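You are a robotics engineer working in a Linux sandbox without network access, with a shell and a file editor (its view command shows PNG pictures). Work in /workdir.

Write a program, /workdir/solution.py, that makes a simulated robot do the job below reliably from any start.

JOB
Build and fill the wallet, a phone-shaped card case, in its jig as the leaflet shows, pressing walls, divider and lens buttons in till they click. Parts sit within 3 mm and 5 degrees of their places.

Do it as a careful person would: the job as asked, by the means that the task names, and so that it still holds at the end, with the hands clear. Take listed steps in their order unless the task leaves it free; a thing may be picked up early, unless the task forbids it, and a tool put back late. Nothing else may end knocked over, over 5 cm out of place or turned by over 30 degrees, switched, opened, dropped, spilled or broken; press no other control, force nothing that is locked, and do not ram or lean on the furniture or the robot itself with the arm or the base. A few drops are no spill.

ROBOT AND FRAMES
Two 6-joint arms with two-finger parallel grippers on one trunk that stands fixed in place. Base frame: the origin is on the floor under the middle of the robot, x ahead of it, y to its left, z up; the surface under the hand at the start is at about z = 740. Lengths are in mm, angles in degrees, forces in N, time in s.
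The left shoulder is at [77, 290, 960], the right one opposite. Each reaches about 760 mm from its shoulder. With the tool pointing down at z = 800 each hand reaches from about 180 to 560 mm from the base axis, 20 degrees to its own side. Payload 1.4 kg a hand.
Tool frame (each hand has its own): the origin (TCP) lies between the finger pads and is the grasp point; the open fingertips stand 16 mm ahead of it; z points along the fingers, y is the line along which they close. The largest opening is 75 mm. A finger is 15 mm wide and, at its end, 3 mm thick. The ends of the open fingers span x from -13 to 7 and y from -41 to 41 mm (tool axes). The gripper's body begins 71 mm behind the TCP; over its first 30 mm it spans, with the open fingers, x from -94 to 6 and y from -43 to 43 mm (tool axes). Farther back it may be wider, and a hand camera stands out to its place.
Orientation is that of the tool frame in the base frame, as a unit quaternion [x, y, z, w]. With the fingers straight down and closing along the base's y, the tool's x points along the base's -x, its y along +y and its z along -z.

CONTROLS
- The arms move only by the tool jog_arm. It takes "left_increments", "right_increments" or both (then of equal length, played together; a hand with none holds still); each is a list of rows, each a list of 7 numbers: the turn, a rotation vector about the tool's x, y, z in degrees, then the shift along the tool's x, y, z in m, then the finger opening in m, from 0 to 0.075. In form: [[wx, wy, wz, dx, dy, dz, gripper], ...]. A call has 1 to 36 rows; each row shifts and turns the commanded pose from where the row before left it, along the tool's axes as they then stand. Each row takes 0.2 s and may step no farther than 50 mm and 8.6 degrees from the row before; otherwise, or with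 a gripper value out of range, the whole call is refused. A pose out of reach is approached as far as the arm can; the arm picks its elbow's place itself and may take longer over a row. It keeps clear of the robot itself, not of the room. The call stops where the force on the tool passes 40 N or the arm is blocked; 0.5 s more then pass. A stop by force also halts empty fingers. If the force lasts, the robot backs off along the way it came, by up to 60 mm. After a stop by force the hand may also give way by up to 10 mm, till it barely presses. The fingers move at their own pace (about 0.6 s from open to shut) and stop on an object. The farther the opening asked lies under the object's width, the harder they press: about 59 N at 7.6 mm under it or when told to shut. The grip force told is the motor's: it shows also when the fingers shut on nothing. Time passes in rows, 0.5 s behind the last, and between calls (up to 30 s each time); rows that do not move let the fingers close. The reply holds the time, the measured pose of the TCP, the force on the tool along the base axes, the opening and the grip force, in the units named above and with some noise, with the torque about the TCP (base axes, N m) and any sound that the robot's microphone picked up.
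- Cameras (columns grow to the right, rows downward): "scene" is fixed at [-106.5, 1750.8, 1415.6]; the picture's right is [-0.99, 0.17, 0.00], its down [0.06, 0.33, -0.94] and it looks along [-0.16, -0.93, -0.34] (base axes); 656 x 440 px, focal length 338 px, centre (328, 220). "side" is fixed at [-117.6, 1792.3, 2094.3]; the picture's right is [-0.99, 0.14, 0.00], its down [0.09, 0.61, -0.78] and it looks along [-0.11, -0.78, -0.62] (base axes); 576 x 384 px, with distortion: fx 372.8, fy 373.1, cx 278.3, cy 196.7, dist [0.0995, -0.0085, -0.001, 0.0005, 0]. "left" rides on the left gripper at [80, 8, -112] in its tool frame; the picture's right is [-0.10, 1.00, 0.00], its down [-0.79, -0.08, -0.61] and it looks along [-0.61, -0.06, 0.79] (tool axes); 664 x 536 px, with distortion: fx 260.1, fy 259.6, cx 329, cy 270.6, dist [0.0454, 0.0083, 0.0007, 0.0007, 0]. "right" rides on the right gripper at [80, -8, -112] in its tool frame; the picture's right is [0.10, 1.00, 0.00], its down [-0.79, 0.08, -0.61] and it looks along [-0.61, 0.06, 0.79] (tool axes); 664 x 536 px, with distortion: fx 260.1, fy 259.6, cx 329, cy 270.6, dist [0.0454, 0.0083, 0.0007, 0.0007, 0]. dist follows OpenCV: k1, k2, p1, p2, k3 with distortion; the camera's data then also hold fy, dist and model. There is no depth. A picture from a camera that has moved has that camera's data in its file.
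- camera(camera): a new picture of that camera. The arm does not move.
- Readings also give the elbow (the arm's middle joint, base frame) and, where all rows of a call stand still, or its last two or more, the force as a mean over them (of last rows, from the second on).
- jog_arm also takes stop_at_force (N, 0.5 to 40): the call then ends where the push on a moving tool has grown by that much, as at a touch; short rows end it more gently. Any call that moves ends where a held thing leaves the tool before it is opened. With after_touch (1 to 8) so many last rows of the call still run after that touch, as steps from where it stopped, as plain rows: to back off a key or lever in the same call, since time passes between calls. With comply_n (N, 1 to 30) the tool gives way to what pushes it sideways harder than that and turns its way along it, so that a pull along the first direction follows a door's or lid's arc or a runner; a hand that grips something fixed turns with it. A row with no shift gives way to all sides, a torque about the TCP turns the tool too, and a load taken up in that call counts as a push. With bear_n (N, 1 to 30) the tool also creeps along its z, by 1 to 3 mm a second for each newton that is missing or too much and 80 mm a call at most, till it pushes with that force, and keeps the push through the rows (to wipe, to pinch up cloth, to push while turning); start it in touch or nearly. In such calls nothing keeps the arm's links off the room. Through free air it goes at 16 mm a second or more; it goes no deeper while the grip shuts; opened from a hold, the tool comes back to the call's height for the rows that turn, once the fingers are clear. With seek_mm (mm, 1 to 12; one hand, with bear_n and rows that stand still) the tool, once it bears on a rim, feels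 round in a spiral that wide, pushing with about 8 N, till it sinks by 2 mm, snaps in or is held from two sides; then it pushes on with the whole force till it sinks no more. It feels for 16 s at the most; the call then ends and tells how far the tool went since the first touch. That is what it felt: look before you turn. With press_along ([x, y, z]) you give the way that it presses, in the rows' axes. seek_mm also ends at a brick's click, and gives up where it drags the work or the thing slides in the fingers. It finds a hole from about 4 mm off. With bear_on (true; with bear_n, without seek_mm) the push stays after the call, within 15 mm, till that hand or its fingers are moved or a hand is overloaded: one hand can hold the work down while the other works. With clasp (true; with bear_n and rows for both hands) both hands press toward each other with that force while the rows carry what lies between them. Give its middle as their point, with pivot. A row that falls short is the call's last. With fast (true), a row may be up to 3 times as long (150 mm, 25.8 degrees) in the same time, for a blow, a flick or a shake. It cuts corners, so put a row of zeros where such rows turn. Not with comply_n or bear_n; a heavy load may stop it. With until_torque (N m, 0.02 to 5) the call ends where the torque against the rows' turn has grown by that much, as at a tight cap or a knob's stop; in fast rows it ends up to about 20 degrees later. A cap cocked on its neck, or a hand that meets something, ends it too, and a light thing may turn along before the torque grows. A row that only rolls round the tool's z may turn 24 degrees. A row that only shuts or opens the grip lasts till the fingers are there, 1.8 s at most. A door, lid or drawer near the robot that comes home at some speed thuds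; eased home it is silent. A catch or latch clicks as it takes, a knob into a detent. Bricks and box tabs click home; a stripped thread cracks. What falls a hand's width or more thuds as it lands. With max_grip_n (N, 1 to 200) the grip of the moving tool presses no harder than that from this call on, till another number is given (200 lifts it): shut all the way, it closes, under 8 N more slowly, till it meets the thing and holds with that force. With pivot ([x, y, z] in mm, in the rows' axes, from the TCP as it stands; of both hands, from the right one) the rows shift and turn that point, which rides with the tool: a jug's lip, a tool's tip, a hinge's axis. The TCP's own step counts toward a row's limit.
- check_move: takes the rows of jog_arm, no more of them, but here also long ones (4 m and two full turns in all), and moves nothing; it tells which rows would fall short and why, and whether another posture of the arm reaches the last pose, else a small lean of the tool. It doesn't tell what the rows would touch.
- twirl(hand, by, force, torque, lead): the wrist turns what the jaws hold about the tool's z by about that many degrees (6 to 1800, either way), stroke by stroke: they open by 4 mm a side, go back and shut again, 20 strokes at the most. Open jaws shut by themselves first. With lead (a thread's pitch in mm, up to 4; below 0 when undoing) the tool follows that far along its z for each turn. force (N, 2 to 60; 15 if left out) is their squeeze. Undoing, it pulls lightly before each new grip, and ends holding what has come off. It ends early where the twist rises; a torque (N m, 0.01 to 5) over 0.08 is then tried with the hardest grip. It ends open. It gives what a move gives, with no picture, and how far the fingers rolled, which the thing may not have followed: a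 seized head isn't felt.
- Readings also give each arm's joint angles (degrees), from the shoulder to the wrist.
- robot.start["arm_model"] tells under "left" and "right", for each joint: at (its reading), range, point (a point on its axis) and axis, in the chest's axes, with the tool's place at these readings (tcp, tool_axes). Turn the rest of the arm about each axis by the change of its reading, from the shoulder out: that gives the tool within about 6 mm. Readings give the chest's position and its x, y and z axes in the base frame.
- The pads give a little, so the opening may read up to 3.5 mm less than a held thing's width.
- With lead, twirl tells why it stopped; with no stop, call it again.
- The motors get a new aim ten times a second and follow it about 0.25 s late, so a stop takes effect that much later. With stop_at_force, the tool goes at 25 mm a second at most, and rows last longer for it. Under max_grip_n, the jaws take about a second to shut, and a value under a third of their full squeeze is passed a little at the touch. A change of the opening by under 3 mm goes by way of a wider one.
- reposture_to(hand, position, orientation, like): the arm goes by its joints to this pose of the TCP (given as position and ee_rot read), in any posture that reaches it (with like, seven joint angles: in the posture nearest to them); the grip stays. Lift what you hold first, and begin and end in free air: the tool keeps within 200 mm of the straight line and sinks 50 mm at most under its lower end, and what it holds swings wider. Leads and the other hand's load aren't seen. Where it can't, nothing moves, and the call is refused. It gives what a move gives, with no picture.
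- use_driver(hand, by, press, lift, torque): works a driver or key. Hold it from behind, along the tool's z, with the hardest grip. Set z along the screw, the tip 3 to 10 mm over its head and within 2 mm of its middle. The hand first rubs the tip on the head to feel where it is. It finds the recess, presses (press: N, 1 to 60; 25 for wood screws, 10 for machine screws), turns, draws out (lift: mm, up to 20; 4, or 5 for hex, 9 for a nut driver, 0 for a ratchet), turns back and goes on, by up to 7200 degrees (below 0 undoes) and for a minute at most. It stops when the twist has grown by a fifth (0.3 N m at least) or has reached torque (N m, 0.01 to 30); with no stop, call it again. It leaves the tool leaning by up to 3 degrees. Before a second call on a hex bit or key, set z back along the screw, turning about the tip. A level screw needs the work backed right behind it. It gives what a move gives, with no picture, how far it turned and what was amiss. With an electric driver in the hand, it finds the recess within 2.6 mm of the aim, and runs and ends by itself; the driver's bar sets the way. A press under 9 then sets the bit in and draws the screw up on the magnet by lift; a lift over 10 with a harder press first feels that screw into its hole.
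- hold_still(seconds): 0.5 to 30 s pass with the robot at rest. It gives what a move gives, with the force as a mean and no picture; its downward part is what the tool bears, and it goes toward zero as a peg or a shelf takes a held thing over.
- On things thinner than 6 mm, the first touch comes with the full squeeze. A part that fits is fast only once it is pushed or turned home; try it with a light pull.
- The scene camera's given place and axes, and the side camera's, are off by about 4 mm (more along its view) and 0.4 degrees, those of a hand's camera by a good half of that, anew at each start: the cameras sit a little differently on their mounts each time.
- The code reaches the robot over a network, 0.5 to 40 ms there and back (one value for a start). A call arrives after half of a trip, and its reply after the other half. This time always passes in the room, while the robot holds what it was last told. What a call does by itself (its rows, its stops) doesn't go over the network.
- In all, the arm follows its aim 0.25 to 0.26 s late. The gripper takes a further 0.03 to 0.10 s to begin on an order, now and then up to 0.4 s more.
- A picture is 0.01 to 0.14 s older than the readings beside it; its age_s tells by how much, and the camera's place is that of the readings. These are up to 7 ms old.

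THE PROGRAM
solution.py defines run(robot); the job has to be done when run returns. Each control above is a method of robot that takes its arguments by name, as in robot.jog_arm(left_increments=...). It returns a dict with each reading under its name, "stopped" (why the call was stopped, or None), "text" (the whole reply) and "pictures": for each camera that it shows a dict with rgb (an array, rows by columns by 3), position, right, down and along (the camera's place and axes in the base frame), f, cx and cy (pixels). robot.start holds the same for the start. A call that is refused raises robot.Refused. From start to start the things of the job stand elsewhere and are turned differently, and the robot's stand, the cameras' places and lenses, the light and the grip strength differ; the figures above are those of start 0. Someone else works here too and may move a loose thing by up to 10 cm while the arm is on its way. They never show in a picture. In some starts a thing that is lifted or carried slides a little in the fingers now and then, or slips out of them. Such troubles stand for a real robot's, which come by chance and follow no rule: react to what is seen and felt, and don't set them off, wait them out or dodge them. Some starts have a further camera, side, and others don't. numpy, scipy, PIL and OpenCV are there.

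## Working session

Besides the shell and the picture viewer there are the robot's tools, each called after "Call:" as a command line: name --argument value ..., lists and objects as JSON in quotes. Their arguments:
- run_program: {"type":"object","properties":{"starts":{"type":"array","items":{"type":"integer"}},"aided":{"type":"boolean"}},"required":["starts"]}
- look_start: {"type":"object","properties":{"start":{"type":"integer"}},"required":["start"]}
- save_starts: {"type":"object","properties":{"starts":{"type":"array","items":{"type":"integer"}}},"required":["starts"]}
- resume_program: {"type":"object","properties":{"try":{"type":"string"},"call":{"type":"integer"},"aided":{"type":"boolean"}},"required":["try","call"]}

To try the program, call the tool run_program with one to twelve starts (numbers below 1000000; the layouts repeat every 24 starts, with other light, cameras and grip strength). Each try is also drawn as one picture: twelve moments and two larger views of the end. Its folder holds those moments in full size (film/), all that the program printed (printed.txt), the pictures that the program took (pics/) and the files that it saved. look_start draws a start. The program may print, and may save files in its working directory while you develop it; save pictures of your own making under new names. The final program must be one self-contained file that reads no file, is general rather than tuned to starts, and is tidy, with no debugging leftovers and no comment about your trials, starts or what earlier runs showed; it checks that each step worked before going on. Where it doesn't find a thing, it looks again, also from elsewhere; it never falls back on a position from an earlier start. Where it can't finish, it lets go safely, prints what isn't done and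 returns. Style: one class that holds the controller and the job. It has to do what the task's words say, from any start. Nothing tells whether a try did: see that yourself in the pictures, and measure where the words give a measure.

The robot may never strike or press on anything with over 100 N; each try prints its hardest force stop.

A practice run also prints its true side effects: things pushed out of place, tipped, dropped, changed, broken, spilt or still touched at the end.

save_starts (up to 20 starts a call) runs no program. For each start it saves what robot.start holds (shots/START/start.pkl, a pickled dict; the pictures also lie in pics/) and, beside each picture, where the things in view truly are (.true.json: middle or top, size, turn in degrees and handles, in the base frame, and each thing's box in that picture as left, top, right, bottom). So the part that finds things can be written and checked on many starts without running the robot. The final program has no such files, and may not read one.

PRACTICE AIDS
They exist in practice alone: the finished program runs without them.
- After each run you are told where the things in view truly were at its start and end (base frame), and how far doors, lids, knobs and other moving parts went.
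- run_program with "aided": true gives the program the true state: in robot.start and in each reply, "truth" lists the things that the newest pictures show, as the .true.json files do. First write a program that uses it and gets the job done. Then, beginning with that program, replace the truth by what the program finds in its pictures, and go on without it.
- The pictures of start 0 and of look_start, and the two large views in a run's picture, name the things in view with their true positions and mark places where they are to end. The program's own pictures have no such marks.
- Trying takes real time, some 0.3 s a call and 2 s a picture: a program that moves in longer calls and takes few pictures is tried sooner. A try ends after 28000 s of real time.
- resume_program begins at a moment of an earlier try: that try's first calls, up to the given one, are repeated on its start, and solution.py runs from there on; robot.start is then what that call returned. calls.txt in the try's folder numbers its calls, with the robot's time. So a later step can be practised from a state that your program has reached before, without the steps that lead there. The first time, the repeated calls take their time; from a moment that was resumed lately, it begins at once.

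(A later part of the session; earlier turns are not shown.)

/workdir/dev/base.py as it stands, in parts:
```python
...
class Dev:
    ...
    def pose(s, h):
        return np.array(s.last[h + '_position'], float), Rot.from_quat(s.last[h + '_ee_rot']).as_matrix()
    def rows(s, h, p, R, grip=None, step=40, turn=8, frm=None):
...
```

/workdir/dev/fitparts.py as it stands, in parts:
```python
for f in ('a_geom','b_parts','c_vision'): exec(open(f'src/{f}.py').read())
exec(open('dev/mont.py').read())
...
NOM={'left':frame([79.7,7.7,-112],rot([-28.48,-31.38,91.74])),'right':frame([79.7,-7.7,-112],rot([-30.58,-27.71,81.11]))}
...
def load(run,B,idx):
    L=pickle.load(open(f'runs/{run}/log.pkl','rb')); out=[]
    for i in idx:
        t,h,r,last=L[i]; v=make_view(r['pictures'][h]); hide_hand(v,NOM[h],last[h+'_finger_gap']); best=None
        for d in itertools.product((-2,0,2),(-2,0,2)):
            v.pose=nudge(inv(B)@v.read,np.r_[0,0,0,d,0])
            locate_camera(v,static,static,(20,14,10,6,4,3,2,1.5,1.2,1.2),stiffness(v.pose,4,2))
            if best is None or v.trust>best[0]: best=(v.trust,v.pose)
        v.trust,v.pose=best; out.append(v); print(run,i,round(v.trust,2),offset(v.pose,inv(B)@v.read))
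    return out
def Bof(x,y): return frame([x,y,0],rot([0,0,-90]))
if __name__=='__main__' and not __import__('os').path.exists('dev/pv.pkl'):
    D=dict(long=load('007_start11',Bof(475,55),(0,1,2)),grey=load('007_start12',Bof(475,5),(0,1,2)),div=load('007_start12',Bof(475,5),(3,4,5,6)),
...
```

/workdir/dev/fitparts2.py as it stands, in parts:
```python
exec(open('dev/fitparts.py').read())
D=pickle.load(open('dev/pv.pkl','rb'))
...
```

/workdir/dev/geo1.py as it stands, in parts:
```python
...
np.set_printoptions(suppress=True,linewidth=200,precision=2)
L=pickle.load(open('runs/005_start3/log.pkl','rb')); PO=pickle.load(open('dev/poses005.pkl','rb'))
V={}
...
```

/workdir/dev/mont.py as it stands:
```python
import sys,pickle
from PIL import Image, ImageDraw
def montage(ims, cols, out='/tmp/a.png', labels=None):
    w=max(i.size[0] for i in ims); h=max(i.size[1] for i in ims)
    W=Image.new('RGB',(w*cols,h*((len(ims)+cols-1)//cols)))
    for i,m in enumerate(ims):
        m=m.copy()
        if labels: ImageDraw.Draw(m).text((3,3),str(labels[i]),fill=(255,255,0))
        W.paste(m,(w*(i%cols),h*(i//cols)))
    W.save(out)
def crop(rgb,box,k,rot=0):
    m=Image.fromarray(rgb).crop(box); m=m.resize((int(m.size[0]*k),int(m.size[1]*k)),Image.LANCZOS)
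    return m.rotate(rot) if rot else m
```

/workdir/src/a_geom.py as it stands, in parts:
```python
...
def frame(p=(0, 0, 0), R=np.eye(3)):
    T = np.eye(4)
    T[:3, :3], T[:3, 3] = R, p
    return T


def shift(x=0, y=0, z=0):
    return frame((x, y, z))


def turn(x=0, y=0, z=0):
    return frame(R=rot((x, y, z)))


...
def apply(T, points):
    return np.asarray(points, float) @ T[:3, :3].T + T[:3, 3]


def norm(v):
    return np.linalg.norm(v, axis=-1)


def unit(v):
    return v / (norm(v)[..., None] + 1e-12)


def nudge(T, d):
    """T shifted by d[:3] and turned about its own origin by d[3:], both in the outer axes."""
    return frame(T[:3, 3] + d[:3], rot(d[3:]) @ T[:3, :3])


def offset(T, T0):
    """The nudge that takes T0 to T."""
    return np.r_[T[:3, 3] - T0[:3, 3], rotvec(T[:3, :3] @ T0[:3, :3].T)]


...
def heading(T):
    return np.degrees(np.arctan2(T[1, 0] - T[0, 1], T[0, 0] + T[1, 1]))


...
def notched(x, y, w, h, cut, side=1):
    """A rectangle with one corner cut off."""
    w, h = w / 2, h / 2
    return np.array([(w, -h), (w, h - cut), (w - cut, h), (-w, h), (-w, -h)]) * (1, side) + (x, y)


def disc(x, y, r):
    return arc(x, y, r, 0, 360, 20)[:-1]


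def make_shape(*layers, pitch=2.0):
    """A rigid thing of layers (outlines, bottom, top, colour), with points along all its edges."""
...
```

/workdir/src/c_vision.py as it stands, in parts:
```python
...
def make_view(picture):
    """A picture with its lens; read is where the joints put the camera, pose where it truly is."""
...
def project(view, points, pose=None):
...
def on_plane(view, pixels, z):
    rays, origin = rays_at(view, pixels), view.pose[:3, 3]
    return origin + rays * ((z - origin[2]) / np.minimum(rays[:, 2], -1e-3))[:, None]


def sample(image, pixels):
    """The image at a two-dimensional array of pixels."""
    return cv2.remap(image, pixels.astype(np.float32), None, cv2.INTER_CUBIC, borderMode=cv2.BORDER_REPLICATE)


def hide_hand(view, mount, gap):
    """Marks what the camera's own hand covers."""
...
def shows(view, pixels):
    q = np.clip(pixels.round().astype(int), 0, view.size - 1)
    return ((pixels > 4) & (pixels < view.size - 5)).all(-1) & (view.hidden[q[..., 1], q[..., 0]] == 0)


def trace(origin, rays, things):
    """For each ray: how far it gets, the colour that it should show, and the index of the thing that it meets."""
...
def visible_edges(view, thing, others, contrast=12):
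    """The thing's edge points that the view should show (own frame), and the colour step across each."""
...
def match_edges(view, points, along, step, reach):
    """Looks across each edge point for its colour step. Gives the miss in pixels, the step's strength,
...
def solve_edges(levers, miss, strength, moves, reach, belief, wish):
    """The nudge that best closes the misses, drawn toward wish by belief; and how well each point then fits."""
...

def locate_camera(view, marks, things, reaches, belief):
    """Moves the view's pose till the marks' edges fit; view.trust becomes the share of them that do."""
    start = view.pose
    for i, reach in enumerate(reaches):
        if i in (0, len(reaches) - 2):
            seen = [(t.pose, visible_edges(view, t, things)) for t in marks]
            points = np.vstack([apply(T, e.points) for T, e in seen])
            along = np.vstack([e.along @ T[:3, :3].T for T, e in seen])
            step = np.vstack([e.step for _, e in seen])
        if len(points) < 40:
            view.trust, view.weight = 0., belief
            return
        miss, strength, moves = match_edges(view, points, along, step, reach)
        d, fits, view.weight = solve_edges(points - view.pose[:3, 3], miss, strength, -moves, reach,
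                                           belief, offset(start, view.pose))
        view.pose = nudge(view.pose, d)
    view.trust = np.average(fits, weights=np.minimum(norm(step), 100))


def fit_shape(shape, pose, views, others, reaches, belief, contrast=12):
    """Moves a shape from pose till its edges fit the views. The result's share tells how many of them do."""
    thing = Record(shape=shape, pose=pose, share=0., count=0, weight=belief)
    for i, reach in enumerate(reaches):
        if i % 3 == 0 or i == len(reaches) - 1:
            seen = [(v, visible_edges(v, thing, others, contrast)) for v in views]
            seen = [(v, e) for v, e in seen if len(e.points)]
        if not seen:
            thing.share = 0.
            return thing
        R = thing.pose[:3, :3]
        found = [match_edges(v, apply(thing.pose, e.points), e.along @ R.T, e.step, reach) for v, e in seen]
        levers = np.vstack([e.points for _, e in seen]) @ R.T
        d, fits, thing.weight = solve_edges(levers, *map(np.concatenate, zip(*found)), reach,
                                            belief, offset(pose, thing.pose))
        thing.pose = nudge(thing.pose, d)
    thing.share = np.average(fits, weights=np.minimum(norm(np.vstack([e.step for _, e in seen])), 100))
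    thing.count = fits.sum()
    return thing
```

View /tmp/a.png

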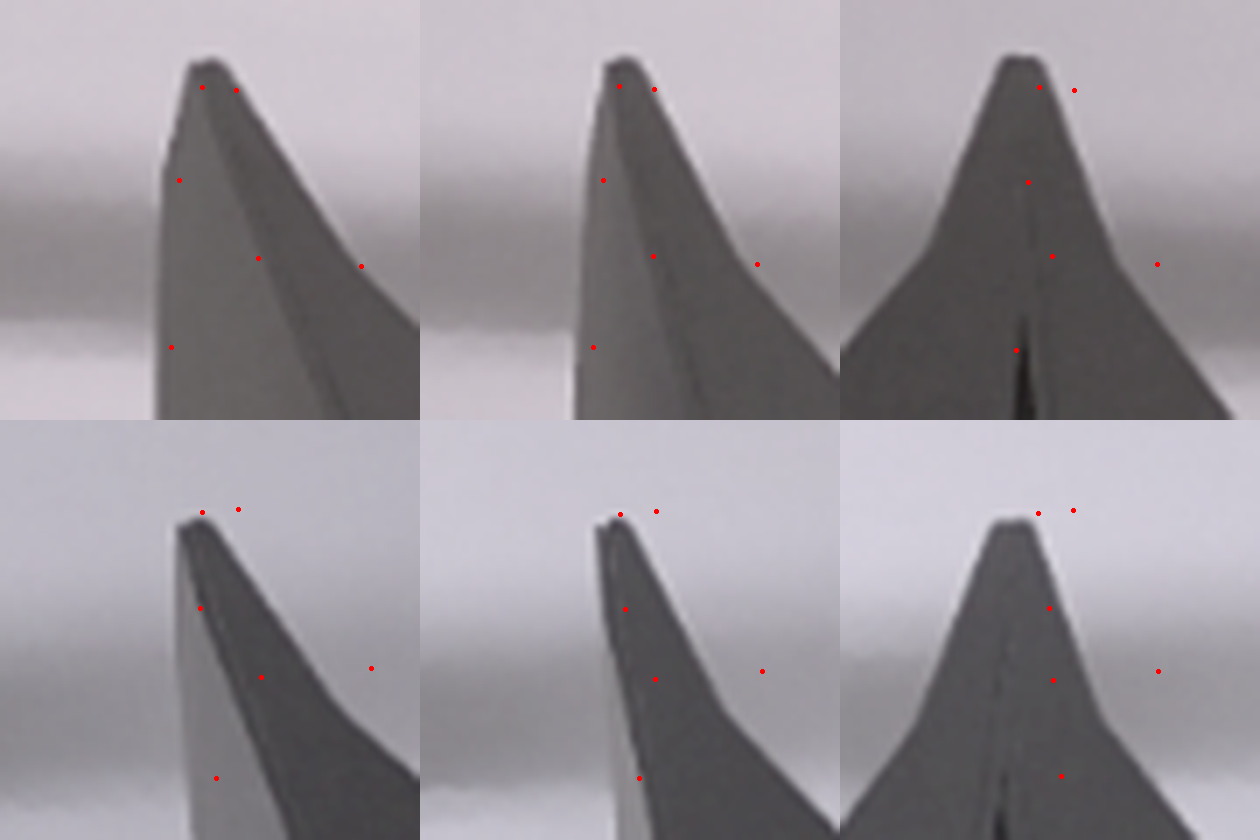

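```bash
cd /workdir && cat > src/b_parts.py <<'E'


# ---------------------------------------------------------------- the kit

TABLE, GREY, DARK, WHITE = (42, 42, 46), (80, 80, 88), (55, 55, 58), (215, 215, 220)
TABLE_Z, BOARD_Z, BACK_Z, STAND_Z = 740., 749., 753.4, 756.
WALL, WALL_HEIGHT, TAB, TAB_HEIGHT = 4.4, 7.8, 2.4, 2.4
OUTLINE = box(0, 0, 162.2, 76.2, 11)


def board_shape():
    corner = np.array([(89.6, 46.6), (59, 46.6), (59, 38.3), (81.3, 38.3), (81.3, 16), (89.6, 16)])
    racks = [[box(-205.2, y, 115.2, 10.5), box(-237.2, y, 20.5, 3.1), box(-173.2, y, 20.5, 3.1)] for y in (92, 52)]
    racks += [[box(-205.2, 12, 69.1, 10.5), box(-205.2, 12, 22.5, 3.1)],
              [box(-245.3, -68, 30.6, 79)], [box(-175.2, -68, 30.6, 79)]]
    return make_shape(([box(0, 0, 619.4, 248.4)], TABLE_Z, BOARD_Z, GREY),
                      *[([corner * sides], BOARD_Z, 752.5, DARK) for sides in itertools.product((-1, 1), repeat=2)],
                      *[(rings, BOARD_Z, 754, DARK) for rings in racks],
                      *[([box(150.1, y, 18.1, 18.1), box(150.1, y, 12, 12)], BOARD_Z, 754, (125, 125, 130))
                        for y in (-30, -85)])


def back_shape():
    slots = [box(x, y, 20.5, 3.1) for x in (-32, 32) for y in (-34.3, 34.3)]
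    slots += [box(-77.3, 0, 3.1, 32.4), box(77.3, 15, 3.1, 12.4), box(77.3, -15, 3.1, 12.4), box(31, 0, 3.1, 22.5)]
    return make_shape(([OUTLINE, *slots, notched(54, 0, 36.7, 58.7, 7.2)], 750.8, BACK_Z, WHITE),
                      ([box(54, 0, 40, 62)], 750.7, 750.8, (175, 175, 180)),
                      ([OUTLINE], BOARD_Z, 750.7, (135, 135, 140)))


def insert_shape():
    outline = notched(0, 0, 36.1, 58.1, 7.2)
    pin = np.array([(-14.7, -25.3), (.7, -25.3), (.7, -21.25), (14.5, -21.25), (14.5, -17.95), (.7, -17.95),
                    (.7, -13.9), (-14.7, -13.9)])
    return make_shape(([outline, box(-1.5, 17, 26.4, 16.4), box(-1.5, -2.05, 26.4, 16.4), pin], 4.7, 6, (215, 195, 160)),
                      ([box(0, -1, 32, 53)], 4.6, 4.7, (160, 142, 112)), ([outline], 0, 4.6, (215, 195, 160)))


def sim_shape(colour):
    return make_shape(([notched(0, 0, 25, 15, 3, -1)], 0, .8, colour))


def pin_shape():
    return make_shape(([box(0, 0, 14, 10, 2.5, 3)], 0, 2.4, (225, 110, 45)), ([box(13, 0, 12, 1.2)], .6, 1.7, (180, 180, 185)))


def card_shape(colour):
    return make_shape(([box(0, 0, 85.6, 54, 3, 3)], 0, .8, colour))


def cover_shape():
    holes = [disc(56, y, 5.8) for y in (-12, 12)]
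    return make_shape(([OUTLINE], 0, 4, (50, 80, 140)), ([box(56, 0, 26, 54, 7, 1), *holes], 4, 10, (170, 170, 178)))


def strip_shape(length, height, tabs):
    return make_shape(([box(0, 0, length, WALL)], 0, height, WHITE),
                      ([box(x, 0, size, TAB) for x, size in tabs], -TAB_HEIGHT, 0, WHITE))


def end_wall_shape(colour, tabs, shelf=0):
    """Along x like a strip, with its arms toward +y."""
    w, r, t = 36.55, 9.2, WALL
    ring = np.vstack([(w, 22.3), (w - t, 22.3), arc(w - r, r - t / 2, r - t, 0, -90, 3),
                      arc(r - w, r - t / 2, r - t, -90, -180, 3), (t - w, 22.3), (-w, 22.3),
                      arc(r - w, r - t / 2, r, 180, 270, 3), arc(w - r, r - t / 2, r, 270, 360, 3)])
    layers = [([ring], 0, WALL_HEIGHT, colour), ([box(x, 0, size, TAB) for x, size in tabs], -TAB_HEIGHT, 0, colour)]
    if shelf:
        layers.append(([box(0, (shelf + t / 2) / 2, 2 * (w - t), shelf - t / 2)], 0, 5.7, colour))
    return make_shape(*layers)


def lens_shape():
    return make_shape(([disc(0, 0, 5.7)], 7, 7.05, (40, 70, 130)), ([disc(0, 0, 8.45)], 0, 7, (32, 32, 35)),
                      ([disc(0, 0, 5.3)], -4, 0, WHITE))
E
cat > src/d_arm.py <<'E'


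# ---------------------------------------------------------------- an arm

DOWN = turn(y=180)
JOINT_RANGE = np.array([(-100, 100), (-88, 118), (-88, 85), (-178, -2), (-88, 88), (-118, 118)], float)
FRICTION = np.array([.25, .78, .42, .18, .42, .35])

# What may be wrong with an arm's readings, as standard deviations: for each joint its zero, its sag, its
# backlash and what changes from place to place; and where the shoulder sits.
ARM_DOUBT = np.r_[[1.6] * 6, .5, 1, 1, 1, .7, .4, [.1] * 6, [.25] * 6, [2] * 3]
PLAY = slice(18, 24)


def arm_frames(side, q):
    """The shoulder, the elbow, the wrist's two joints and the tool (base frame); side is 1 on the left, else -1."""
    shoulder = frame((60, 300 * side, 960), rot((0, 0, q[0]))) @ frame((20, 0, 0), rot((0, q[1], 0)))
    elbow = shoulder @ frame((0, 0, 264), rot((0, q[2], 0)))
    pitch = elbow @ frame((245, 0, 60), rot((0, q[3], 0)))
    wrist = pitch @ frame((0, 0, -74), rot((q[4], 0, 0)) @ rot((0, 0, q[5])))
    return shoulder, elbow, pitch, wrist, wrist @ frame((-44, 0, -166.3), DOWN[:3, :3])


def arm_joints(side, T):
    """The joint angles for a tool pose in the base frame; beyond reach the elbow's angle leaves its range."""
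    x, y, z = apply(T, (-44, 0, -166.3)) - (60, 300 * side, 960)
    yaw = np.degrees(np.arctan2(y, x))
    M = rot((0, 0, -yaw)) @ T[:3, :3] @ DOWN[:3, :3]
    pitch = np.arctan2(M[0, 2], M[2, 2])
    out, up, forearm = np.hypot(x, y) - 20 + 74 * np.sin(pitch), z + 74 * np.cos(pitch), np.hypot(245, 60)
    reach = (out * out + up * up - 264 ** 2 - forearm ** 2) / (2 * 264 * forearm)
    bend = np.arccos(np.clip(reach, -1, 1))
    shoulder = np.arctan2(out, up) - np.arctan2(forearm * np.sin(bend), 264 + forearm * np.cos(bend))
    elbow = bend - np.arctan2(245, 60) - 10 * max(reach - 1, 0)
    return np.r_[yaw, np.degrees((shoulder, elbow, pitch - shoulder - elbow, -np.arcsin(np.clip(M[1, 2], -1, 1)),
                                  np.arctan2(M[1, 0], M[1, 1])))]


def joint_room(q):
    """Degrees to the nearest joint limit; the straight elbow counts as one."""
    return min((q - JOINT_RANGE[:, 0]).min(), (JOINT_RANGE[:, 1] - q).min(), (q[2] + 76) / 4)


def joint_error(errors, q, pull):
    """How far the joints truly are from their readings q; pull is the way that each was last drawn."""
    upper, fore, hand, across = np.sin(np.radians((q[1], q[1] + q[2] + 76, -q[1:4].sum(), q[4])))
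    load = (q[0] / 60, upper + .7 * fore + .25 * hand - 1.2, fore + .35 * hand - .8, hand, across, q[5] / 90)
    return errors[:6] + errors[6:12] * load + errors[12:18] * pull + errors[PLAY]


# A finger as two hulls in the tool's frame, y counted outward from its pad.
FINGER = (((7, 0, 16), (7, 2, 16), (-2, 0, 16), (-12, 0, 6), (6, 7.9, -6), (6, 1, -6), (-20, 0, -4)),
          ((6, 7.9, -6), (5, 27, -40), (5, 28, -50), (5, 27, -62), (5, 4, -62), (-46, 0, -43), (-20, 0, -4), (6, 1, -6)))


def finger_edges(gap):
    """Points on the outline of both fingertips, the way that each edge runs, and which finger it is on."""
    points = [(7 - s, 1.9 + 6 * s, 16 - 22 * s) for s in np.linspace(.1, .85, 14)] + [(7, y, 16) for y in (.6, 1, 1.3)]
    along = [(-1, 6, -22)] * 14 + [(0, 1, 0)] * 3
    side = np.repeat((1, -1), len(points))
    mirror = np.c_[np.ones(len(side)), side, np.ones(len(side))]
    return (np.tile(points, (2, 1)) + (0, gap / 2, 0)) * mirror, unit(np.tile(along, (2, 1)) * mirror) * side[:, None], side


def fit_mount(mount, shots):
    """Corrects a camera's place on its hand from (view, gap) pairs of the fingers before something bright."""
    tip, d = np.array((7., 0, 16)), np.zeros(7)
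    belief = np.diag(np.array((3, 3, 3, .3, .3, .3, .4)) ** -2.)
    for reach in (8, 6, 4, 2.5, 1.5, 1.2, 1.2):
        weight, pull, fits = belief.copy(), -belief @ d, []
        for view, gap in shots:
            points, along, side = finger_edges(gap + 2 * d[6])
            points = (points - tip) @ rot(d[3:6]).T + tip + d[:3]
            step = np.full((len(side), 3), -80.)
            miss, strength, moves = match_edges(Record(**{**vars(view), 'pose': mount}), points, along, step, reach)
            J = np.c_[moves, np.radians(np.cross(points - tip, moves)), moves[:, 1] * side]
            w = 4 * np.clip(strength / 25, 0, 1) ** 2 * np.clip(1 - (miss / reach / 1.5) ** 2, 0, 1) ** 2
            weight, pull = weight + J.T @ (J * w[:, None]), pull + J.T @ (w * miss)
            fits += list((strength > 15) & (np.abs(miss) < .5))
        d += np.linalg.solve(weight, pull)
    return inv(frame(tip + d[:3], rot(d[3:6])) @ frame(-tip)) @ mount, np.mean(fits)
E
cat > /tmp/t.py <<'E'
exec(open('dev/fitparts.py').read().split("if __name__")[0].replace("'c_vision')","'c_vision','d_arm')"))
from scipy.spatial.transform import Rotation
L=pickle.load(open('runs/005_start3/log.pkl','rb'))
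for t,h,r,last in L[13:33:4]:
    sd=1 if h=='left' else -1
    T=frame(last[h+'_position'],Rotation.from_quat(last[h+'_ee_rot']).as_matrix()); q=arm_joints(sd,T)
    j=np.array(last[h+'_joint angles'])[[0,1,3,4,5,6]]; j=(j-[0,0,90,90,90,0])*[-sd,1,1,1,sd,sd]
    print(q,q-j,offset(arm_frames(sd,q)[-1],T))
import inspect
for h,k in (('right',0),('left',5)):
  for idx in ((0,3),(1,3),(1,2),(0,1,2,3)):
    shots=[(make_view(L[k+i][2]['pictures'][h]),L[k+i][3][h+'_finger_gap']) for i in idx]
    M,f=fit_mount(NOM[h],shots); print(h,idx,offset(M,NOM[h]),round(f,2))
  v,g=shots[1]; v.pose=M; p,a,s=finger_edges(g); m,st,mv=match_edges(v,p,a,np.full((len(p),3),-80.),1.5); print(m,st.round())
E
python3 /tmp/t.py
```

```text
[ 35.2   45.34 -10.94 -35.24   0.39 -35.09] [-0.    0.04 -0.14  0.16 -0.01  0.01] [ 0. -0.  0.  0.  0.  0.]
[ 18.5   50.52 -19.8  -31.27   0.18 -18.39] [ 0.    0.12 -0.2   0.13 -0.02  0.01] [ 0. -0. -0.  0.  0.  0.]
[ 14.69  38.08   3.82 -44.88  -9.13 -73.76] [-0.01  0.08 -0.08  0.02 -0.03 -0.06] [-0. -0. -0.  0.  0.  0.]
[ 33.58  45.11 -26.48 -19.37  -0.35 -33.23] [-0.02  0.01  0.02  0.03 -0.05  0.07] [-0. -0.  0.  0.  0.  0.]
[-26.67  58.84 -35.54 -23.87  -0.36  26.67] [-0.07  0.04 -0.04  0.03  0.04  0.07] [0. 0. 0. 0. 0. 0.]
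right (0, 3) [ 0.24 -3.09  7.62  0.01 -0.01 -0.18] 0.06
right (1, 3) [ 3.47 -0.56  9.94  0.11  0.02 -0.26] 0.06
right (1, 2) [ 6.01 -0.15  5.93  0.01 -0.03 -0.11] 0.06
right (0, 1, 2, 3) [ 1.97 -0.8  15.3   0.07  0.   -0.47] 0.04
[-1.99 -2.27 -2.61  2.01  2.44 -0.    2.48  2.27  2.27  0.83 -1.09  0.61  1.15  1.31 -0.47 -0.43 -0.5  -1.62  2.36  1.94  1.45  0.85  0.34 -0.22 -0.66 -1.28 -2.   -2.4  -0.    1.09 -0.56  2.18  1.28
  1.12] [11. 10. 11.  1.  1.  0.  1.  1.  0.  0.  0.  1.  0.  1.  2.  3.  4.  2. 30. 31. 28. 29. 31. 32. 31. 28. 32. 34.  0.  1.  1.  1.  1.  2.]
left (0, 3) [ 3.   -1.47  0.82 -0.02 -0.02  0.01] 0.01
left (1, 3) [ 2.51 -1.86  0.65 -0.02 -0.01  0.01] 0.03
left (1, 2) [ 3.1  -1.23  0.31 -0.02 -0.01  0.04] 0.01
left (0, 1, 2, 3) [ 2.79 -1.36  1.03 -0.02 -0.02  0.01] 0.04
[ 0.19  0.15  0.03 -0.29 -0.44  0.    0.    0.   -0.   -0.   -1.43 -1.49 -1.69 -1.89 -0.   -0.   -0.    0.19 -0.71 -0.    0.43 -1.34  0.25  2.5   2.26  2.06  1.85  0.84  0.7   0.44 -0.13 -0.    0.
  0.  ] [ 3.  3.  1.  2.  1. -0. -0. -0. -0. -0.  0.  1.  2.  2. -0. -0. -0. 61. 65.  0.  0.  1.  1.  3.  4.  4.  1.  2.  4.  4.  4. -0. -0. -0.]
```

```bash
cd /workdir && sed -i 's/np.full((len(side), 3), -80.)/np.full((len(side), 3), 80.)/' src/d_arm.py && sed -i 's/-80\./80./' /tmp/t.py && python3 /tmp/t.py | tail -n +6
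```

```text
right (0, 3) [-1.68  1.31  2.03 -0.13 -0.68 -0.  ] 0.69
right (1, 3) [-1.61  1.37  1.91 -0.08 -0.68 -0.01] 0.63
right (1, 2) [-1.57  1.33  2.02 -0.1  -0.72 -0.01] 0.66
right (0, 1, 2, 3) [-0.45  1.04  3.12 -0.22 -1.33 -0.05] 0.71
[ 0.56  0.54  0.5   0.36  0.33  0.28  0.19  0.13  0.07 -0.02 -0.17 -0.27 -0.3  -0.42 -0.25 -0.01  0.07  0.88  0.8   0.63  0.55  0.46  0.33  0.24  0.11  0.03 -0.14 -0.24 -0.42 -0.52 -0.68 -0.09  0.05
  0.21] [115. 118. 115. 115. 119. 119. 113. 114. 115. 108. 100.  97.  90.  82. 100. 106. 108. 116. 106. 108. 114. 110. 107. 104. 106. 100.  97.  92.  87.  83.  73. 104. 106. 101.]
left (0, 3) [ 1.15  2.29  2.35  0.14 -0.66 -0.17] 0.69
left (1, 3) [ 1.2   2.38  2.25  0.16 -0.66 -0.13] 0.65
left (1, 2) [ 1.22  2.41  2.45  0.18 -0.7  -0.13] 0.68
left (0, 1, 2, 3) [ 2.34  2.5   3.4   0.24 -1.28 -0.15] 0.73
[ 0.84  0.73  0.61  0.48  0.39  0.3   0.21  0.02 -0.05 -0.09 -0.27 -0.36 -0.47 -0.61 -0.23 -0.    0.12  0.64  0.54  0.48  0.44  0.33  0.24  0.17  0.06 -0.04 -0.04 -0.15 -0.26 -0.33 -0.51 -0.4  -0.03
  0.2 ] [107. 106. 102. 105. 104. 100.  94.  98.  95.  84.  81.  79.  74.  71.  86.  97. 103. 110. 117. 117. 111. 106. 106. 104. 100.  99.  92.  76.  68.  63.  55. 104. 102. 106.]
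```

```bash
cd /workdir && sed -i 's/1.9 + 6 \* s, 16 - 22/2.3 + 5.1 * s, 16 - 22/; s/(-1, 6, -22)/(-1, 5.1, -22)/; s/(7, 2, 16), (-2, 0, 16)/(7, 2.3, 16), (-2, 0, 16)/; s/(6, 7.9, -6)/(6, 7.5, -6)/g' src/d_arm.py && python3 /tmp/t.py | tail -n +6
```

```text
right (0, 3) [-2.47  1.22  1.49 -0.16 -0.3  -0.02] 0.97
right (1, 3) [-2.31  1.23  1.46 -0.14 -0.35 -0.03] 0.97
right (1, 2) [-2.33  1.21  1.52 -0.16 -0.36 -0.03] 0.96
right (0, 1, 2, 3) [-1.92  1.    1.95 -0.24 -0.59 -0.06] 0.99
[ 0.24  0.26  0.29  0.18  0.16  0.21  0.14  0.14  0.14  0.14  0.05 -0.04 -0.    0.01 -0.28 -0.05  0.06  0.42  0.41  0.32  0.29  0.29  0.19  0.15  0.13  0.09  0.01 -0.03 -0.05 -0.11 -0.17 -0.08  0.04
  0.2 ] [109. 112. 111. 114. 120. 122. 115. 114. 115. 108. 101. 102.  99.  86.  99. 105. 107. 115. 107. 109. 112. 109. 107. 107. 107. 100.  98.  97.  91.  83.  77. 102. 105. 103.]
left (0, 3) [ 0.45  2.23  1.73  0.13 -0.3  -0.19] 0.94
left (1, 3) [ 0.53  2.36  1.69  0.16 -0.32 -0.15] 0.97
left (1, 2) [ 0.48  2.41  1.85  0.18 -0.32 -0.14] 0.97
left (0, 1, 2, 3) [ 0.94  2.37  2.19  0.19 -0.55 -0.18] 0.99
[ 0.41  0.37  0.31  0.26  0.21  0.17  0.17  0.07  0.02  0.05  0.01 -0.02 -0.05 -0.09 -0.24 -0.    0.14  0.29  0.24  0.23  0.25  0.19  0.17  0.16  0.1   0.05  0.08  0.07  0.01  0.03 -0.03 -0.42 -0.09
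  0.13] [109. 108. 101. 101. 103. 101.  95.  97.  95.  85.  83.  83.  77.  71.  85.  96. 101. 109. 113. 112. 106. 106. 107. 105.  99.  99.  92.  80.  72.  68.  59. 104. 102. 105.]
```

```bash
cd /workdir && sed -i 's/2.3 + 5.1 \* s, 16 - 22/2.45 + 4.85 * s, 16 - 22/; s/(-1, 5.1, -22)/(-1, 4.85, -22)/; s/w = 4 \* np.clip(strength/w = 2 * np.clip(strength/' src/d_arm.py && python3 /tmp/t.py | tail -n +6 | grep -E '^(right|left)'; cat dev/e4.py; cat > /tmp/t2.py <<'E'
exec(open('dev/fitparts.py').read().split("if __name__")[0].replace("'c_vision')","'c_vision','d_arm')"))
from scipy.spatial.transform import Rotation
L=pickle.load(open('runs/006_start3/log.pkl','rb'))
X=[];Y=[]
for t,h,r,last in L:
    sd=1 if h=='left' else -1
    T=frame(last[h+'_position'],Rotation.from_quat(last[h+'_ee_rot']).as_matrix()); q=arm_joints(sd,T)
    qc=(np.array(t[0])-[0,0,90,90,90,0])*[-sd,1,1,1,sd,sd]
    J=np.array([offset(arm_frames(sd,q+.01*e)[-1],T)/.01 for e in np.eye(6)])
    tau=J[:,:3]*180/np.pi/1000@np.array(last[h+'_force'])+J[:,3:]@np.array(last[h+'_ft_torque'])
    X.append(qc-q);Y.append(tau)
X=np.array(X);Y=np.array(Y)
for j in range(6):
    k=np.polyfit(np.radians(X[:,j]),Y[:,j],1); print(j,k,np.std(Y[:,j]-np.polyval(k,np.radians(X[:,j]))).round(3),Y[:,j].std().round(3))
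print(X[:12]);print(Y[:12])
E
python3 /tmp/t2.py
```

```text
right (0, 3) [-2.89  1.37  1.12 -0.1  -0.09 -0.  ] 1.0
right (1, 3) [-2.74  1.38  1.01 -0.08 -0.11 -0.01] 1.0
right (1, 2) [-2.76  1.37  1.01 -0.09 -0.11 -0.  ] 1.0
right (0, 1, 2, 3) [-2.68  1.24  1.29 -0.15 -0.19 -0.02] 1.0
left (0, 3) [ 0.02  2.18  1.39  0.09 -0.09 -0.18] 1.0
left (1, 3) [ 0.13  2.28  1.29  0.11 -0.1  -0.14] 1.0
left (1, 2) [ 0.08  2.31  1.42  0.12 -0.1  -0.13] 1.0
left (0, 1, 2, 3) [ 0.2   2.26  1.58  0.14 -0.18 -0.18] 1.0
def run(robot):
    d = Dev(robot); h = 'right'; A = d.arm[h]
    d.go('left', [250, 330, 1000], DOWN)
    d.go(h, [400, -70, 900], DOWN, grip=0)
    p = np.array([400, -70, 810.]); d.go(h, p, DOWN)
    q0, _ = A.ik(p, DOWN); out = []
    seq = list(np.arange(0, 1.6, .25)) + list(np.arange(1.25, -1.6, -.25)) + list(np.arange(-1.25, 1.6, .25)) + [-1.5, 0, 1.5, 0, -1, 1, -1, 1]
    for i, a in enumerate(seq):
        q = q0 + a * np.array([1, 1, -1, 1.5, 1.5, 1.5]); p, R = A.fk(q)
        d.last = robot.jog_arm(right_increments=d.rows(h, p, R)); d.cmd[h] = (p, R)
        if i % 2 == 0 or i > 30: d.cam(h, (q, i))
        out.append((q, {k: v for k, v in d.last.items() if k != 'pictures'}))
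    for i in range(3):
        r = robot.hold_still(seconds=2); out.append((q, {k: v for k, v in r.items() if k != 'pictures'}))
    pickle.dump(out, open('steps.pkl', 'wb')); d.save()
0 [-9.52 -0.03] 0.209 0.212
1 [19.03  0.1 ] 0.322 0.39
2 [-81.97  -0.31] 0.728 0.932
3 [58.61 -0.12] 0.68 0.721
4 [-0.37 -0.02] 0.085 0.085
5 [-11.41  -0.  ] 0.084 0.113
[[-0.03  0.46  0.53 -0.17 -0.04 -0.19]
 [ 0.15  0.64 -0.13  0.3  -0.18 -0.51]
 [ 0.25  0.55 -0.33  0.1  -0.48 -0.28]
 [ 0.37  0.73 -0.58  0.45 -0.72 -0.52]
 [-0.05  0.18  0.02 -0.44 -0.03  0.26]
 [-0.23 -0.26  0.4  -0.25  0.2   0.45]
 [-0.26 -0.59  0.03 -0.06  0.56  0.61]
 [-0.03 -0.93  0.2  -0.02  0.08  0.39]
 [-0.26 -0.8   0.13  0.15  0.48  0.2 ]
 [-0.12 -0.8   0.14 -0.05  0.22  0.33]
 [ 0.16 -0.33 -0.36  0.26 -0.4  -0.33]
 [ 0.09  0.15 -0.35  0.02 -0.24 -0.29]]
[[-0.04 -0.16 -0.17 -0.07 -0.    0.02]
 [ 0.07  0.12  0.56  0.48  0.02  0.1 ]
 [-0.2   0.22  1.06  0.94 -0.04  0.15]
 [ 0.3   0.2   0.68  0.54  0.13  0.07]
 [ 0.31  0.72  1.05  0.61  0.08  0.08]
 [ 0.1  -0.26 -0.79 -0.62  0.06 -0.12]
 [ 0.1  -0.19 -0.6  -0.49  0.03 -0.09]
 [-0.07 -0.27 -1.4  -1.22 -0.   -0.15]
 [-0.14 -0.   -0.59 -0.55 -0.09 -0.09]
 [ 0.27 -0.33 -1.13 -0.92  0.07 -0.14]
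 [-0.24  0.1  -0.16 -0.22 -0.14  0.03]
 [-0.19  0.56  1.13  0.78 -0.08  0.12]]
```

```bash
cd /workdir && python3 - <<'E'
import json,glob
import numpy as np
for s in range(24):
    T={}
    for f in glob.glob(f'shots/{s}/pics/*.true.json'):
        for t in json.load(open(f))['things']: T[t['name']]=t
    b=np.array(T['wallet parts board']['centre'])
    n=[k for k in T if 'leaf' in k or 'instr' in k]
    t=T[n[0]]; c=np.array(t['centre'])-b
    print(s,b[:2],'leaflet u,v',-c[1],c[0],t['size'],t['yaw'],t['tilt'],t['foot_top_z'])
print(list(T))
E
```

```text
Traceback (most recent call last):
  File "<stdin>", line 9, in <module>
IndexError: list index out of range
```

```bash
cd /workdir && python3 - <<'E'
import json,glob
import numpy as np
for s in range(24):
    T={}
    for f in glob.glob(f'shots/{s}/pics/*.true.json'):
        for t in json.load(open(f))['things']: T[t['name']]=t
    if s==0: print(list(T))
    b=np.array(T['wallet parts board']['centre'])
    for t in T.values():
        if t['size'][0]>400 and 'board' not in t['name']:
            c=np.array(t['centre'])-b
            print(s,b[:2],t['name'],-c[1],c[0],t['size'],t['yaw'],t['tilt'],t['foot_top_z'])
E
grep -h -i -o '"name": "[^"]*"' shots/*/pics/*.true.json | sort | uniq -c
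```

```text
['sim pocket insert', 'red sim card', 'green sim card', 'orange eject pin', 'yellow travel card', 'purple travel card', 'blue wallet cover', 'long wall strip', 'white end wall', 'grey end wall', 'divider strip', 'black lens button', 'slotted wallet back', 'wallet parts board']
    192 "name": "black lens button"
     96 "name": "blue wallet cover"
     92 "name": "divider strip"
     96 "name": "green sim card"
     96 "name": "grey end wall"
    192 "name": "long wall strip"
     96 "name": "orange eject pin"
     96 "name": "purple travel card"
     96 "name": "red sim card"
     96 "name": "sim pocket insert"
     96 "name": "slotted wallet back"
     96 "name": "wallet parts board"
     96 "name": "white end wall"
     96 "name": "yellow travel card"
```

```bash
cd /workdir && cat >> src/c_vision.py <<'E'


def overhead(view, grid):
    """The view's colours at a grid of points, and which of these it shows."""
    pixels = project(view, grid)
    ahead = unit(grid - view.pose[:3, 3]) @ view.pose[:3, 2] > .45
    return sample(view.image, pixels), shows(view, pixels) & ahead


def level_grid(x, y, pitch, z):
    xs, ys = np.meshgrid(np.arange(*x, pitch), np.arange(*y, pitch))
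    return np.dstack([xs, ys, np.full(xs.shape, float(z))])


def search_board(view, things, pitch=4.):
    """The shift and turn on the table that lay a plan of the things best on the view, and how alike they then are."""
    plan = level_grid((-330, 330), (-140, 140), pitch, BOARD_Z)
    above = np.array((0, 0, 1e5))
    plan = np.sqrt(trace(above, unit(plan.reshape(-1, 3) - above), things)[1]).reshape(plan.shape).astype(np.float32)
    plan, grid, best = cv2.GaussianBlur(plan, (0, 0), 1.5), level_grid((-640, 640), (-520, 520), pitch, BOARD_Z), (-1, None)
    for angle in range(-180, 180, 4):
        colours, shown = overhead(view, apply(turn(z=angle), grid))
        colours[~shown] = GREY
        alike = cv2.matchTemplate(cv2.GaussianBlur(np.sqrt(np.abs(colours)), (0, 0), 1.5), plan, cv2.TM_CCOEFF)
        alike *= np.maximum(cv2.matchTemplate(np.sqrt(np.abs(colours)), plan, cv2.TM_CCOEFF_NORMED), 0)
        _, top, _, (i, j) = cv2.minMaxLoc(alike)
        if top > best[0]:
            best = top, turn(z=angle) @ shift(*grid[j, i, :2] + (330, 140))
    return best[1]
E
cat > src/e_ctrl.py <<'E'


# ---------------------------------------------------------------- the controller

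class WalletBuilder:
    """Two arms, what is known about them and the parts, and the job."""

    def __init__(self, robot):
        self.robot = robot
        self.arms = [Record(name=name, side=side, own=slice(first, first + len(ARM_DOUBT)), q=None, pull=np.zeros(6),
                            aim=None, opening=75., held=None)
                     for name, side, first in (('left', 1, 3), ('right', -1, 3 + len(ARM_DOUBT)))]
        self.errors = np.r_[450, 0, -90, np.zeros(2 * len(ARM_DOUBT))]
        self.doubt = np.diag(np.r_[20, 20, 3, ARM_DOUBT, ARM_DOUBT] ** 2)
        self.note(robot.start)
        for arm in self.arms:
            arm.mount = arm.given_mount = inv(arm_frames(arm.side, arm.q)[-1]) @ make_view(robot.start['pictures'][arm.name]).read
        self.board, self.back = Record(shape=board_shape(), pose=np.eye(4)), Record(shape=back_shape(), pose=np.eye(4))
        self.parts = make_parts()

    # ------------------------------------------------------------ where the hands are

    def note(self, reply):
        """Takes over a reply's readings."""
        self.reply = reply
        for arm in self.arms:
            read = frame(reply[arm.name + '_position'], Rotation.from_quat(reply[arm.name + '_ee_rot']).as_matrix())
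            self.note_joints(arm, arm_joints(arm.side, read))
            arm.gap, arm.force = reply[arm.name + '_finger_gap'], np.array(reply[arm.name + '_force'], float)

    def note_joints(self, arm, q):
        """The farther an arm has moved, the less is left of what was learnt about it on the spot."""
        if arm.q is not None:
            moved = np.maximum(np.abs(q - arm.q) - .1, 0)
            kept, k = np.exp(-(moved + moved.mean()) / 60), np.arange(len(self.errors))[arm.own][PLAY]
            self.errors[k] *= kept
            self.doubt[k] *= kept[:, None]
            self.doubt[:, k] *= kept
            self.doubt[k, k] += ARM_DOUBT[PLAY] ** 2 * (1 - kept ** 2)
        arm.q = q

    def board_pose(self, errors=None):
        x, y, angle = (self.errors if errors is None else errors)[:3]
        return frame((x, y, 0), rot((0, 0, angle)))

    def tool(self, arm, q=None, errors=None):
        """Where the tool truly is at the joint readings q."""
        q, errors = arm.q if q is None else q, self.errors if errors is None else errors
        own = errors[arm.own]
        return inv(self.board_pose(errors)) @ shift(*own[-3:]) @ arm_frames(arm.side, q + joint_error(own, q, arm.pull))[-1]

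    def joints(self, arm, pose):
        """The joint readings at which the tool truly has this pose."""
        own = self.errors[arm.own]
        true = arm_joints(arm.side, shift(*-own[-3:]) @ self.board_pose() @ pose)
        return true - joint_error(own, true - joint_error(own, true, arm.pull), arm.pull)

    # ------------------------------------------------------------ looking

    def things(self):
        return [self.board, self.back] + [part for part in self.parts if part.pose is not None]

    def picture(self, arm):
        view = make_view(self.robot.camera(camera=arm.name)['pictures'][arm.name])
        self.note_joints(arm, arm_joints(arm.side, view.read @ inv(arm.given_mount)))
        hide_hand(view, arm.mount, arm.gap)
        view.pose = self.tool(arm) @ arm.mount
        return view

    def look(self, arm):
        view = self.picture(arm)
        self.locate(arm, view)
        return view

    def locate(self, arm, view):
        """Finds from the board's edges where the camera was, and learns from that how the joints err."""
        guess = self.tool(arm) @ arm.mount
        own = np.arange(len(self.errors))[arm.own]
        H = np.zeros((6, len(self.errors)))
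        for k in (0, 1, 2, *own):
            H[:, k] = offset(self.tool(arm, errors=self.errors + .01 * np.eye(len(self.errors))[k]) @ arm.mount, guess) / .01
        upset = np.zeros(len(self.errors))
        upset[:3], upset[own[PLAY]] = (4, 4, 1), .5
        marks = [self.board, self.back] + [part for part in self.parts if part.landmark]
        best = None
        for doubt in (self.doubt, self.doubt + np.diag(upset ** 2)):
            spread = H @ doubt @ H.T + np.diag([.15 ** 2] * 3 + [.04 ** 2] * 3)
            found = search_camera(view, guess, spread, marks, self.things())
            if best is None or found.trust > best[0].trust + .1:
                best = found, doubt, spread
            if best[0].trust > .6:
                break
        found, doubt, spread = best
        view.pose, view.trust, view.spread = guess, found.trust, spread
        if found.trust > .4:
            gain = doubt @ H.T @ np.linalg.inv(spread)
            view.pose, view.spread = found.pose, np.linalg.inv(found.weight)
            self.errors = self.errors + gain @ offset(found.pose, guess)
            self.doubt = doubt - gain @ (spread - view.spread) @ gain.T
            self.errors += gain @ offset(found.pose, self.tool(arm) @ arm.mount)

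    def find_board(self, arm):
        """Searches the whole table for the board."""
        view = self.picture(arm)
        found = self.board_pose() @ search_board(view, self.things())
        self.errors[:3] = *found[:2, 3], heading(found)
        self.doubt[:3], self.doubt[:, :3] = 0, 0
        self.doubt[:3, :3] = np.diag((25., 25, 4)) ** 2
        self.locate(arm, view)
        return view
E
cat >> src/c_vision.py <<'E'


def search_camera(view, guess, spread, marks, things):
    """Locates the camera about a guess with this spread, from several beginnings where that is wide."""
    values, axes = np.linalg.eigh(spread)
    steps, view.pose = (axes * np.sqrt(values)).T, guess
    probes = on_plane(view, view.size * [(.25, .15), (.75, .15), (.25, .45), (.75, .45)], BOARD_Z)
    probes = guess[:3, 3] + unit(probes - guess[:3, 3]) * np.minimum(norm(probes - guess[:3, 3]), 500)[:, None]
    swing = np.array([(project(view, probes, nudge(guess, d)) - project(view, probes)).ravel() for d in steps]) / 2
    mix, pixels, _ = np.linalg.svd(swing, full_matrices=False)
    first = np.clip(2.5 * norm(pixels), 2.5, 18)
    reaches = (*np.geomspace(first, 1.2, int(2 + 2.4 * np.log(first))), 1.2)
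    beginnings = [np.zeros(6)]
    for size, step in zip(pixels[:3], mix.T @ steps):
        beginnings += [i * step for i in (-1.2, 1.2) if size > 4]
    best = None
    for d in beginnings:
        found = locate_camera(view, nudge(guess, d), guess, marks, things, reaches, np.linalg.inv(spread))
        best = found if best is None or found.trust > best.trust else best
        if best.trust > .65:
            break
    return best
E
python3 - <<'E'
s=open('/workdir/src/c_vision.py').read()
a=s.index('def locate_camera'); b=s.index('def fit_shape')
s=s[:a]+'''def locate_camera(view, pose, guess, marks, things, reaches, belief):
    """Moves the camera from pose till the marks' edges fit. The result's trust tells how many of them do."""
    view = Record(**{**vars(view), 'pose': pose, 'trust': 0., 'weight': belief})
    for i, reach in enumerate(reaches):
        if i in (0, len(reaches) - 2):
            seen = [(t.pose, visible_edges(view, t, things)) for t in marks]
            points = np.vstack([apply(T, e.points) for T, e in seen])
            along = np.vstack([e.along @ T[:3, :3].T for T, e in seen])
            step = np.vstack([e.step for _, e in seen])
        if len(points) < 30:
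            return view
        miss, strength, moves = match_edges(view, points, along, step, reach)
        d, fits, view.weight = solve_edges(points - view.pose[:3, 3], miss, strength, -moves, reach,
                                           belief, offset(guess, view.pose))
        view.pose = nudge(view.pose, d)
    view.trust = np.average(fits, weights=np.minimum(norm(step), 100))
    return view


'''+s[b:]
open('/workdir/src/c_vision.py','w').write(s)
E
cat >> src/b_parts.py <<'E'


def make_parts():
    """The parts in the leaflet's order, each with its seat and, where it has one, its stand on the board."""
    def part(name, kind, shape, seat, stand=None):
        pose = None if stand is None else shift(*stand[:2], STAND_Z) @ turn(z=stand[2])
        return Record(name=name, kind=kind, shape=shape, seat=seat, pose=pose, landmark=pose is not None, done=False)

    long_wall, lens = strip_shape(109, WALL_HEIGHT, ((-32, 19.8), (32, 19.8))), lens_shape()
    return [part('insert', 'insert', insert_shape(), shift(54, 0, 750.8), (0, 84, 90)),
            part('eject pin', 'pin', pin_shape(), shift(47, -19.6, 755.5), (51.4, -88, 0)),
            part('green sim', 'sim', sim_shape((50, 140, 80)), shift(52.5, -2.05, 755.5), (0, -88, 0)),
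            part('red sim', 'sim', sim_shape((185, 60, 50)), shift(52.5, 17, 755.5), (-55, -88, 0)),
            part('divider', 'strip', strip_shape(63, 6, ((0, 21.8),)), shift(31, 0, BACK_Z) @ turn(z=90)),
            part('far long wall', 'strip', long_wall, shift(0, 34.3, BACK_Z)),
            part('near long wall', 'strip', long_wall, shift(0, -34.3, BACK_Z)),
            part('grey end wall', 'end', end_wall_shape((135, 135, 142), ((0, 31.7),), 14.3),
                 shift(-77.3, 0, BACK_Z) @ turn(z=-90)),
            part('white end wall', 'end', end_wall_shape(WHITE, ((-15, 11.7), (15, 11.7))),
                 shift(77.3, 0, BACK_Z) @ turn(z=90)),
            part('yellow card', 'card', card_shape((220, 175, 50)), shift(-17, 0, BACK_Z), (250, -92, 0)),
            part('purple card', 'card', card_shape((115, 60, 155)), shift(-17, 0, BACK_Z + .8), (250, -12, 0)),
            part('cover', 'cover', cover_shape(), shift(0, 0, BACK_Z + WALL_HEIGHT), (203, 80, 0)),
            part('far lens', 'lens', lens, shift(56, 12, BACK_Z + WALL_HEIGHT + 10)),
            part('near lens', 'lens', lens, shift(56, -12, BACK_Z + WALL_HEIGHT + 10))]
E
cat > dev/lib.py <<'E'
import glob,pickle,json,time,os
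for f in sorted(glob.glob('/workdir/src/*.py')): exec(compile(open(f).read(),f,'exec'))
exec(open('/workdir/dev/mont.py').read())
np.set_printoptions(suppress=True,linewidth=200,precision=2)
def overlay(view,things,others,k=2,c=None,w=100,gam=.7):
    im=np.array(Image.fromarray(np.clip((view.rgb/255.)**gam*255,0,255).astype(np.uint8)).resize([int(x*k) for x in view.size],Image.LANCZOS))
    for i,t in enumerate(things):
        e=visible_edges(view,t,others)
        for p in (project(view,apply(t.pose,e.points))+.5)*k-.5:
            cv2.circle(im,(int(round(p[0]*8)),int(round(p[1]*8))),5,[(255,0,0),(0,255,0),(0,255,255)][i%3],-1,cv2.LINE_AA,3)
    im=Image.fromarray(im)
    return im if c is None else im.crop([int(k*x) for x in (c[0]-w,c[1]-w*.75,c[0]+w,c[1]+w*.75)])
class Fake:
    def __init__(s,start): s.start=start; s.pic=None
    def camera(s,camera): return s.pic or s.start
def start_of(n): return pickle.load(open(f'/workdir/shots/{n}/start.pkl','rb'))
def truth_of(n):
    T={}
    for f in glob.glob(f'/workdir/shots/{n}/pics/*.true.json'):
        for t in json.load(open(f))['things']: T[t['name'],tuple(t['centre'])]=t
    return list(T.values())
E
cat > /tmp/t.py <<'E'
exec(open('dev/lib.py').read())
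for n in range(0,24):
    r=Fake(start_of(n)); w=WalletBuilder(r); t0=time.time()
    v=w.find_board(w.arms[1]); t1=time.time(); v2=w.look(w.arms[0])
    print(n,round(v.trust,2),round(v2.trust,2),w.errors[:3]-[*[t for t in truth_of(n) if 'board' in t['name']][0]['centre'][:2],-90],round(t1-t0,1),round(time.time()-t1,1))
E
python3 /tmp/t.py
```

```text
0 0.66 0.77 [-2.24 -4.76 -0.41] 2.4 0.2
1 0.8 0.69 [-0.14  5.03  2.56] 2.5 0.2
2 0.14 0.17 [ 54.39 -28.41 -80.  ] 4.1 1.1
3 0.84 0.84 [-4.3  -0.91 -0.5 ] 2.5 0.2
4 0.8 0.58 [-3.53 18.41  3.25] 2.7 2.1
5 0.83 0.67 [4.36 0.78 0.79] 2.6 0.2
6 0.81 0.76 [-3.2   2.87  1.78] 2.4 0.2
7 0.7 0.69 [-1.    0.92  0.08] 2.3 0.2
8 0.73 0.68 [ 1.31 -4.44  0.46] 2.4 0.1
9 0.72 0.14 [ 19.1  -28.    -7.96] 2.3 1.7
10 0.83 0.82 [ 6.35  1.1  -1.19] 2.5 0.2
11 0.73 0.71 [-5.09 -5.05 -0.57] 2.4 0.2
12 0.82 0.79 [ 2.52 -5.12 -0.48] 2.5 0.2
13 0.82 0.8 [-4.38 -5.66 -1.77] 2.5 0.2
14 0.77 0.79 [-1.06  0.47  0.37] 2.5 0.2
15 0.8 0.75 [-8.21 -2.01 -1.79] 2.5 0.2
16 0.83 0.8 [-3.64 -0.24  1.13] 2.4 0.2
17 0.79 0.81 [-4.57  8.38  1.95] 2.4 0.2
18 0.78 0.79 [-5.35 -5.11 -0.08] 2.4 0.2
19 0.75 0.77 [-1.46 -8.04 -1.83] 2.3 0.2
20 0.7 0.71 [-9.48 -0.33 -1.68] 2.2 0.2
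21 0.68 0.7 [-7.45  2.85  0.16] 2.3 0.2
22 0.8 0.76 [4.64 3.63 0.53] 2.2 0.1
23 0.8 0.83 [-0.44 -4.22 -0.23] 2.1 0.2
```

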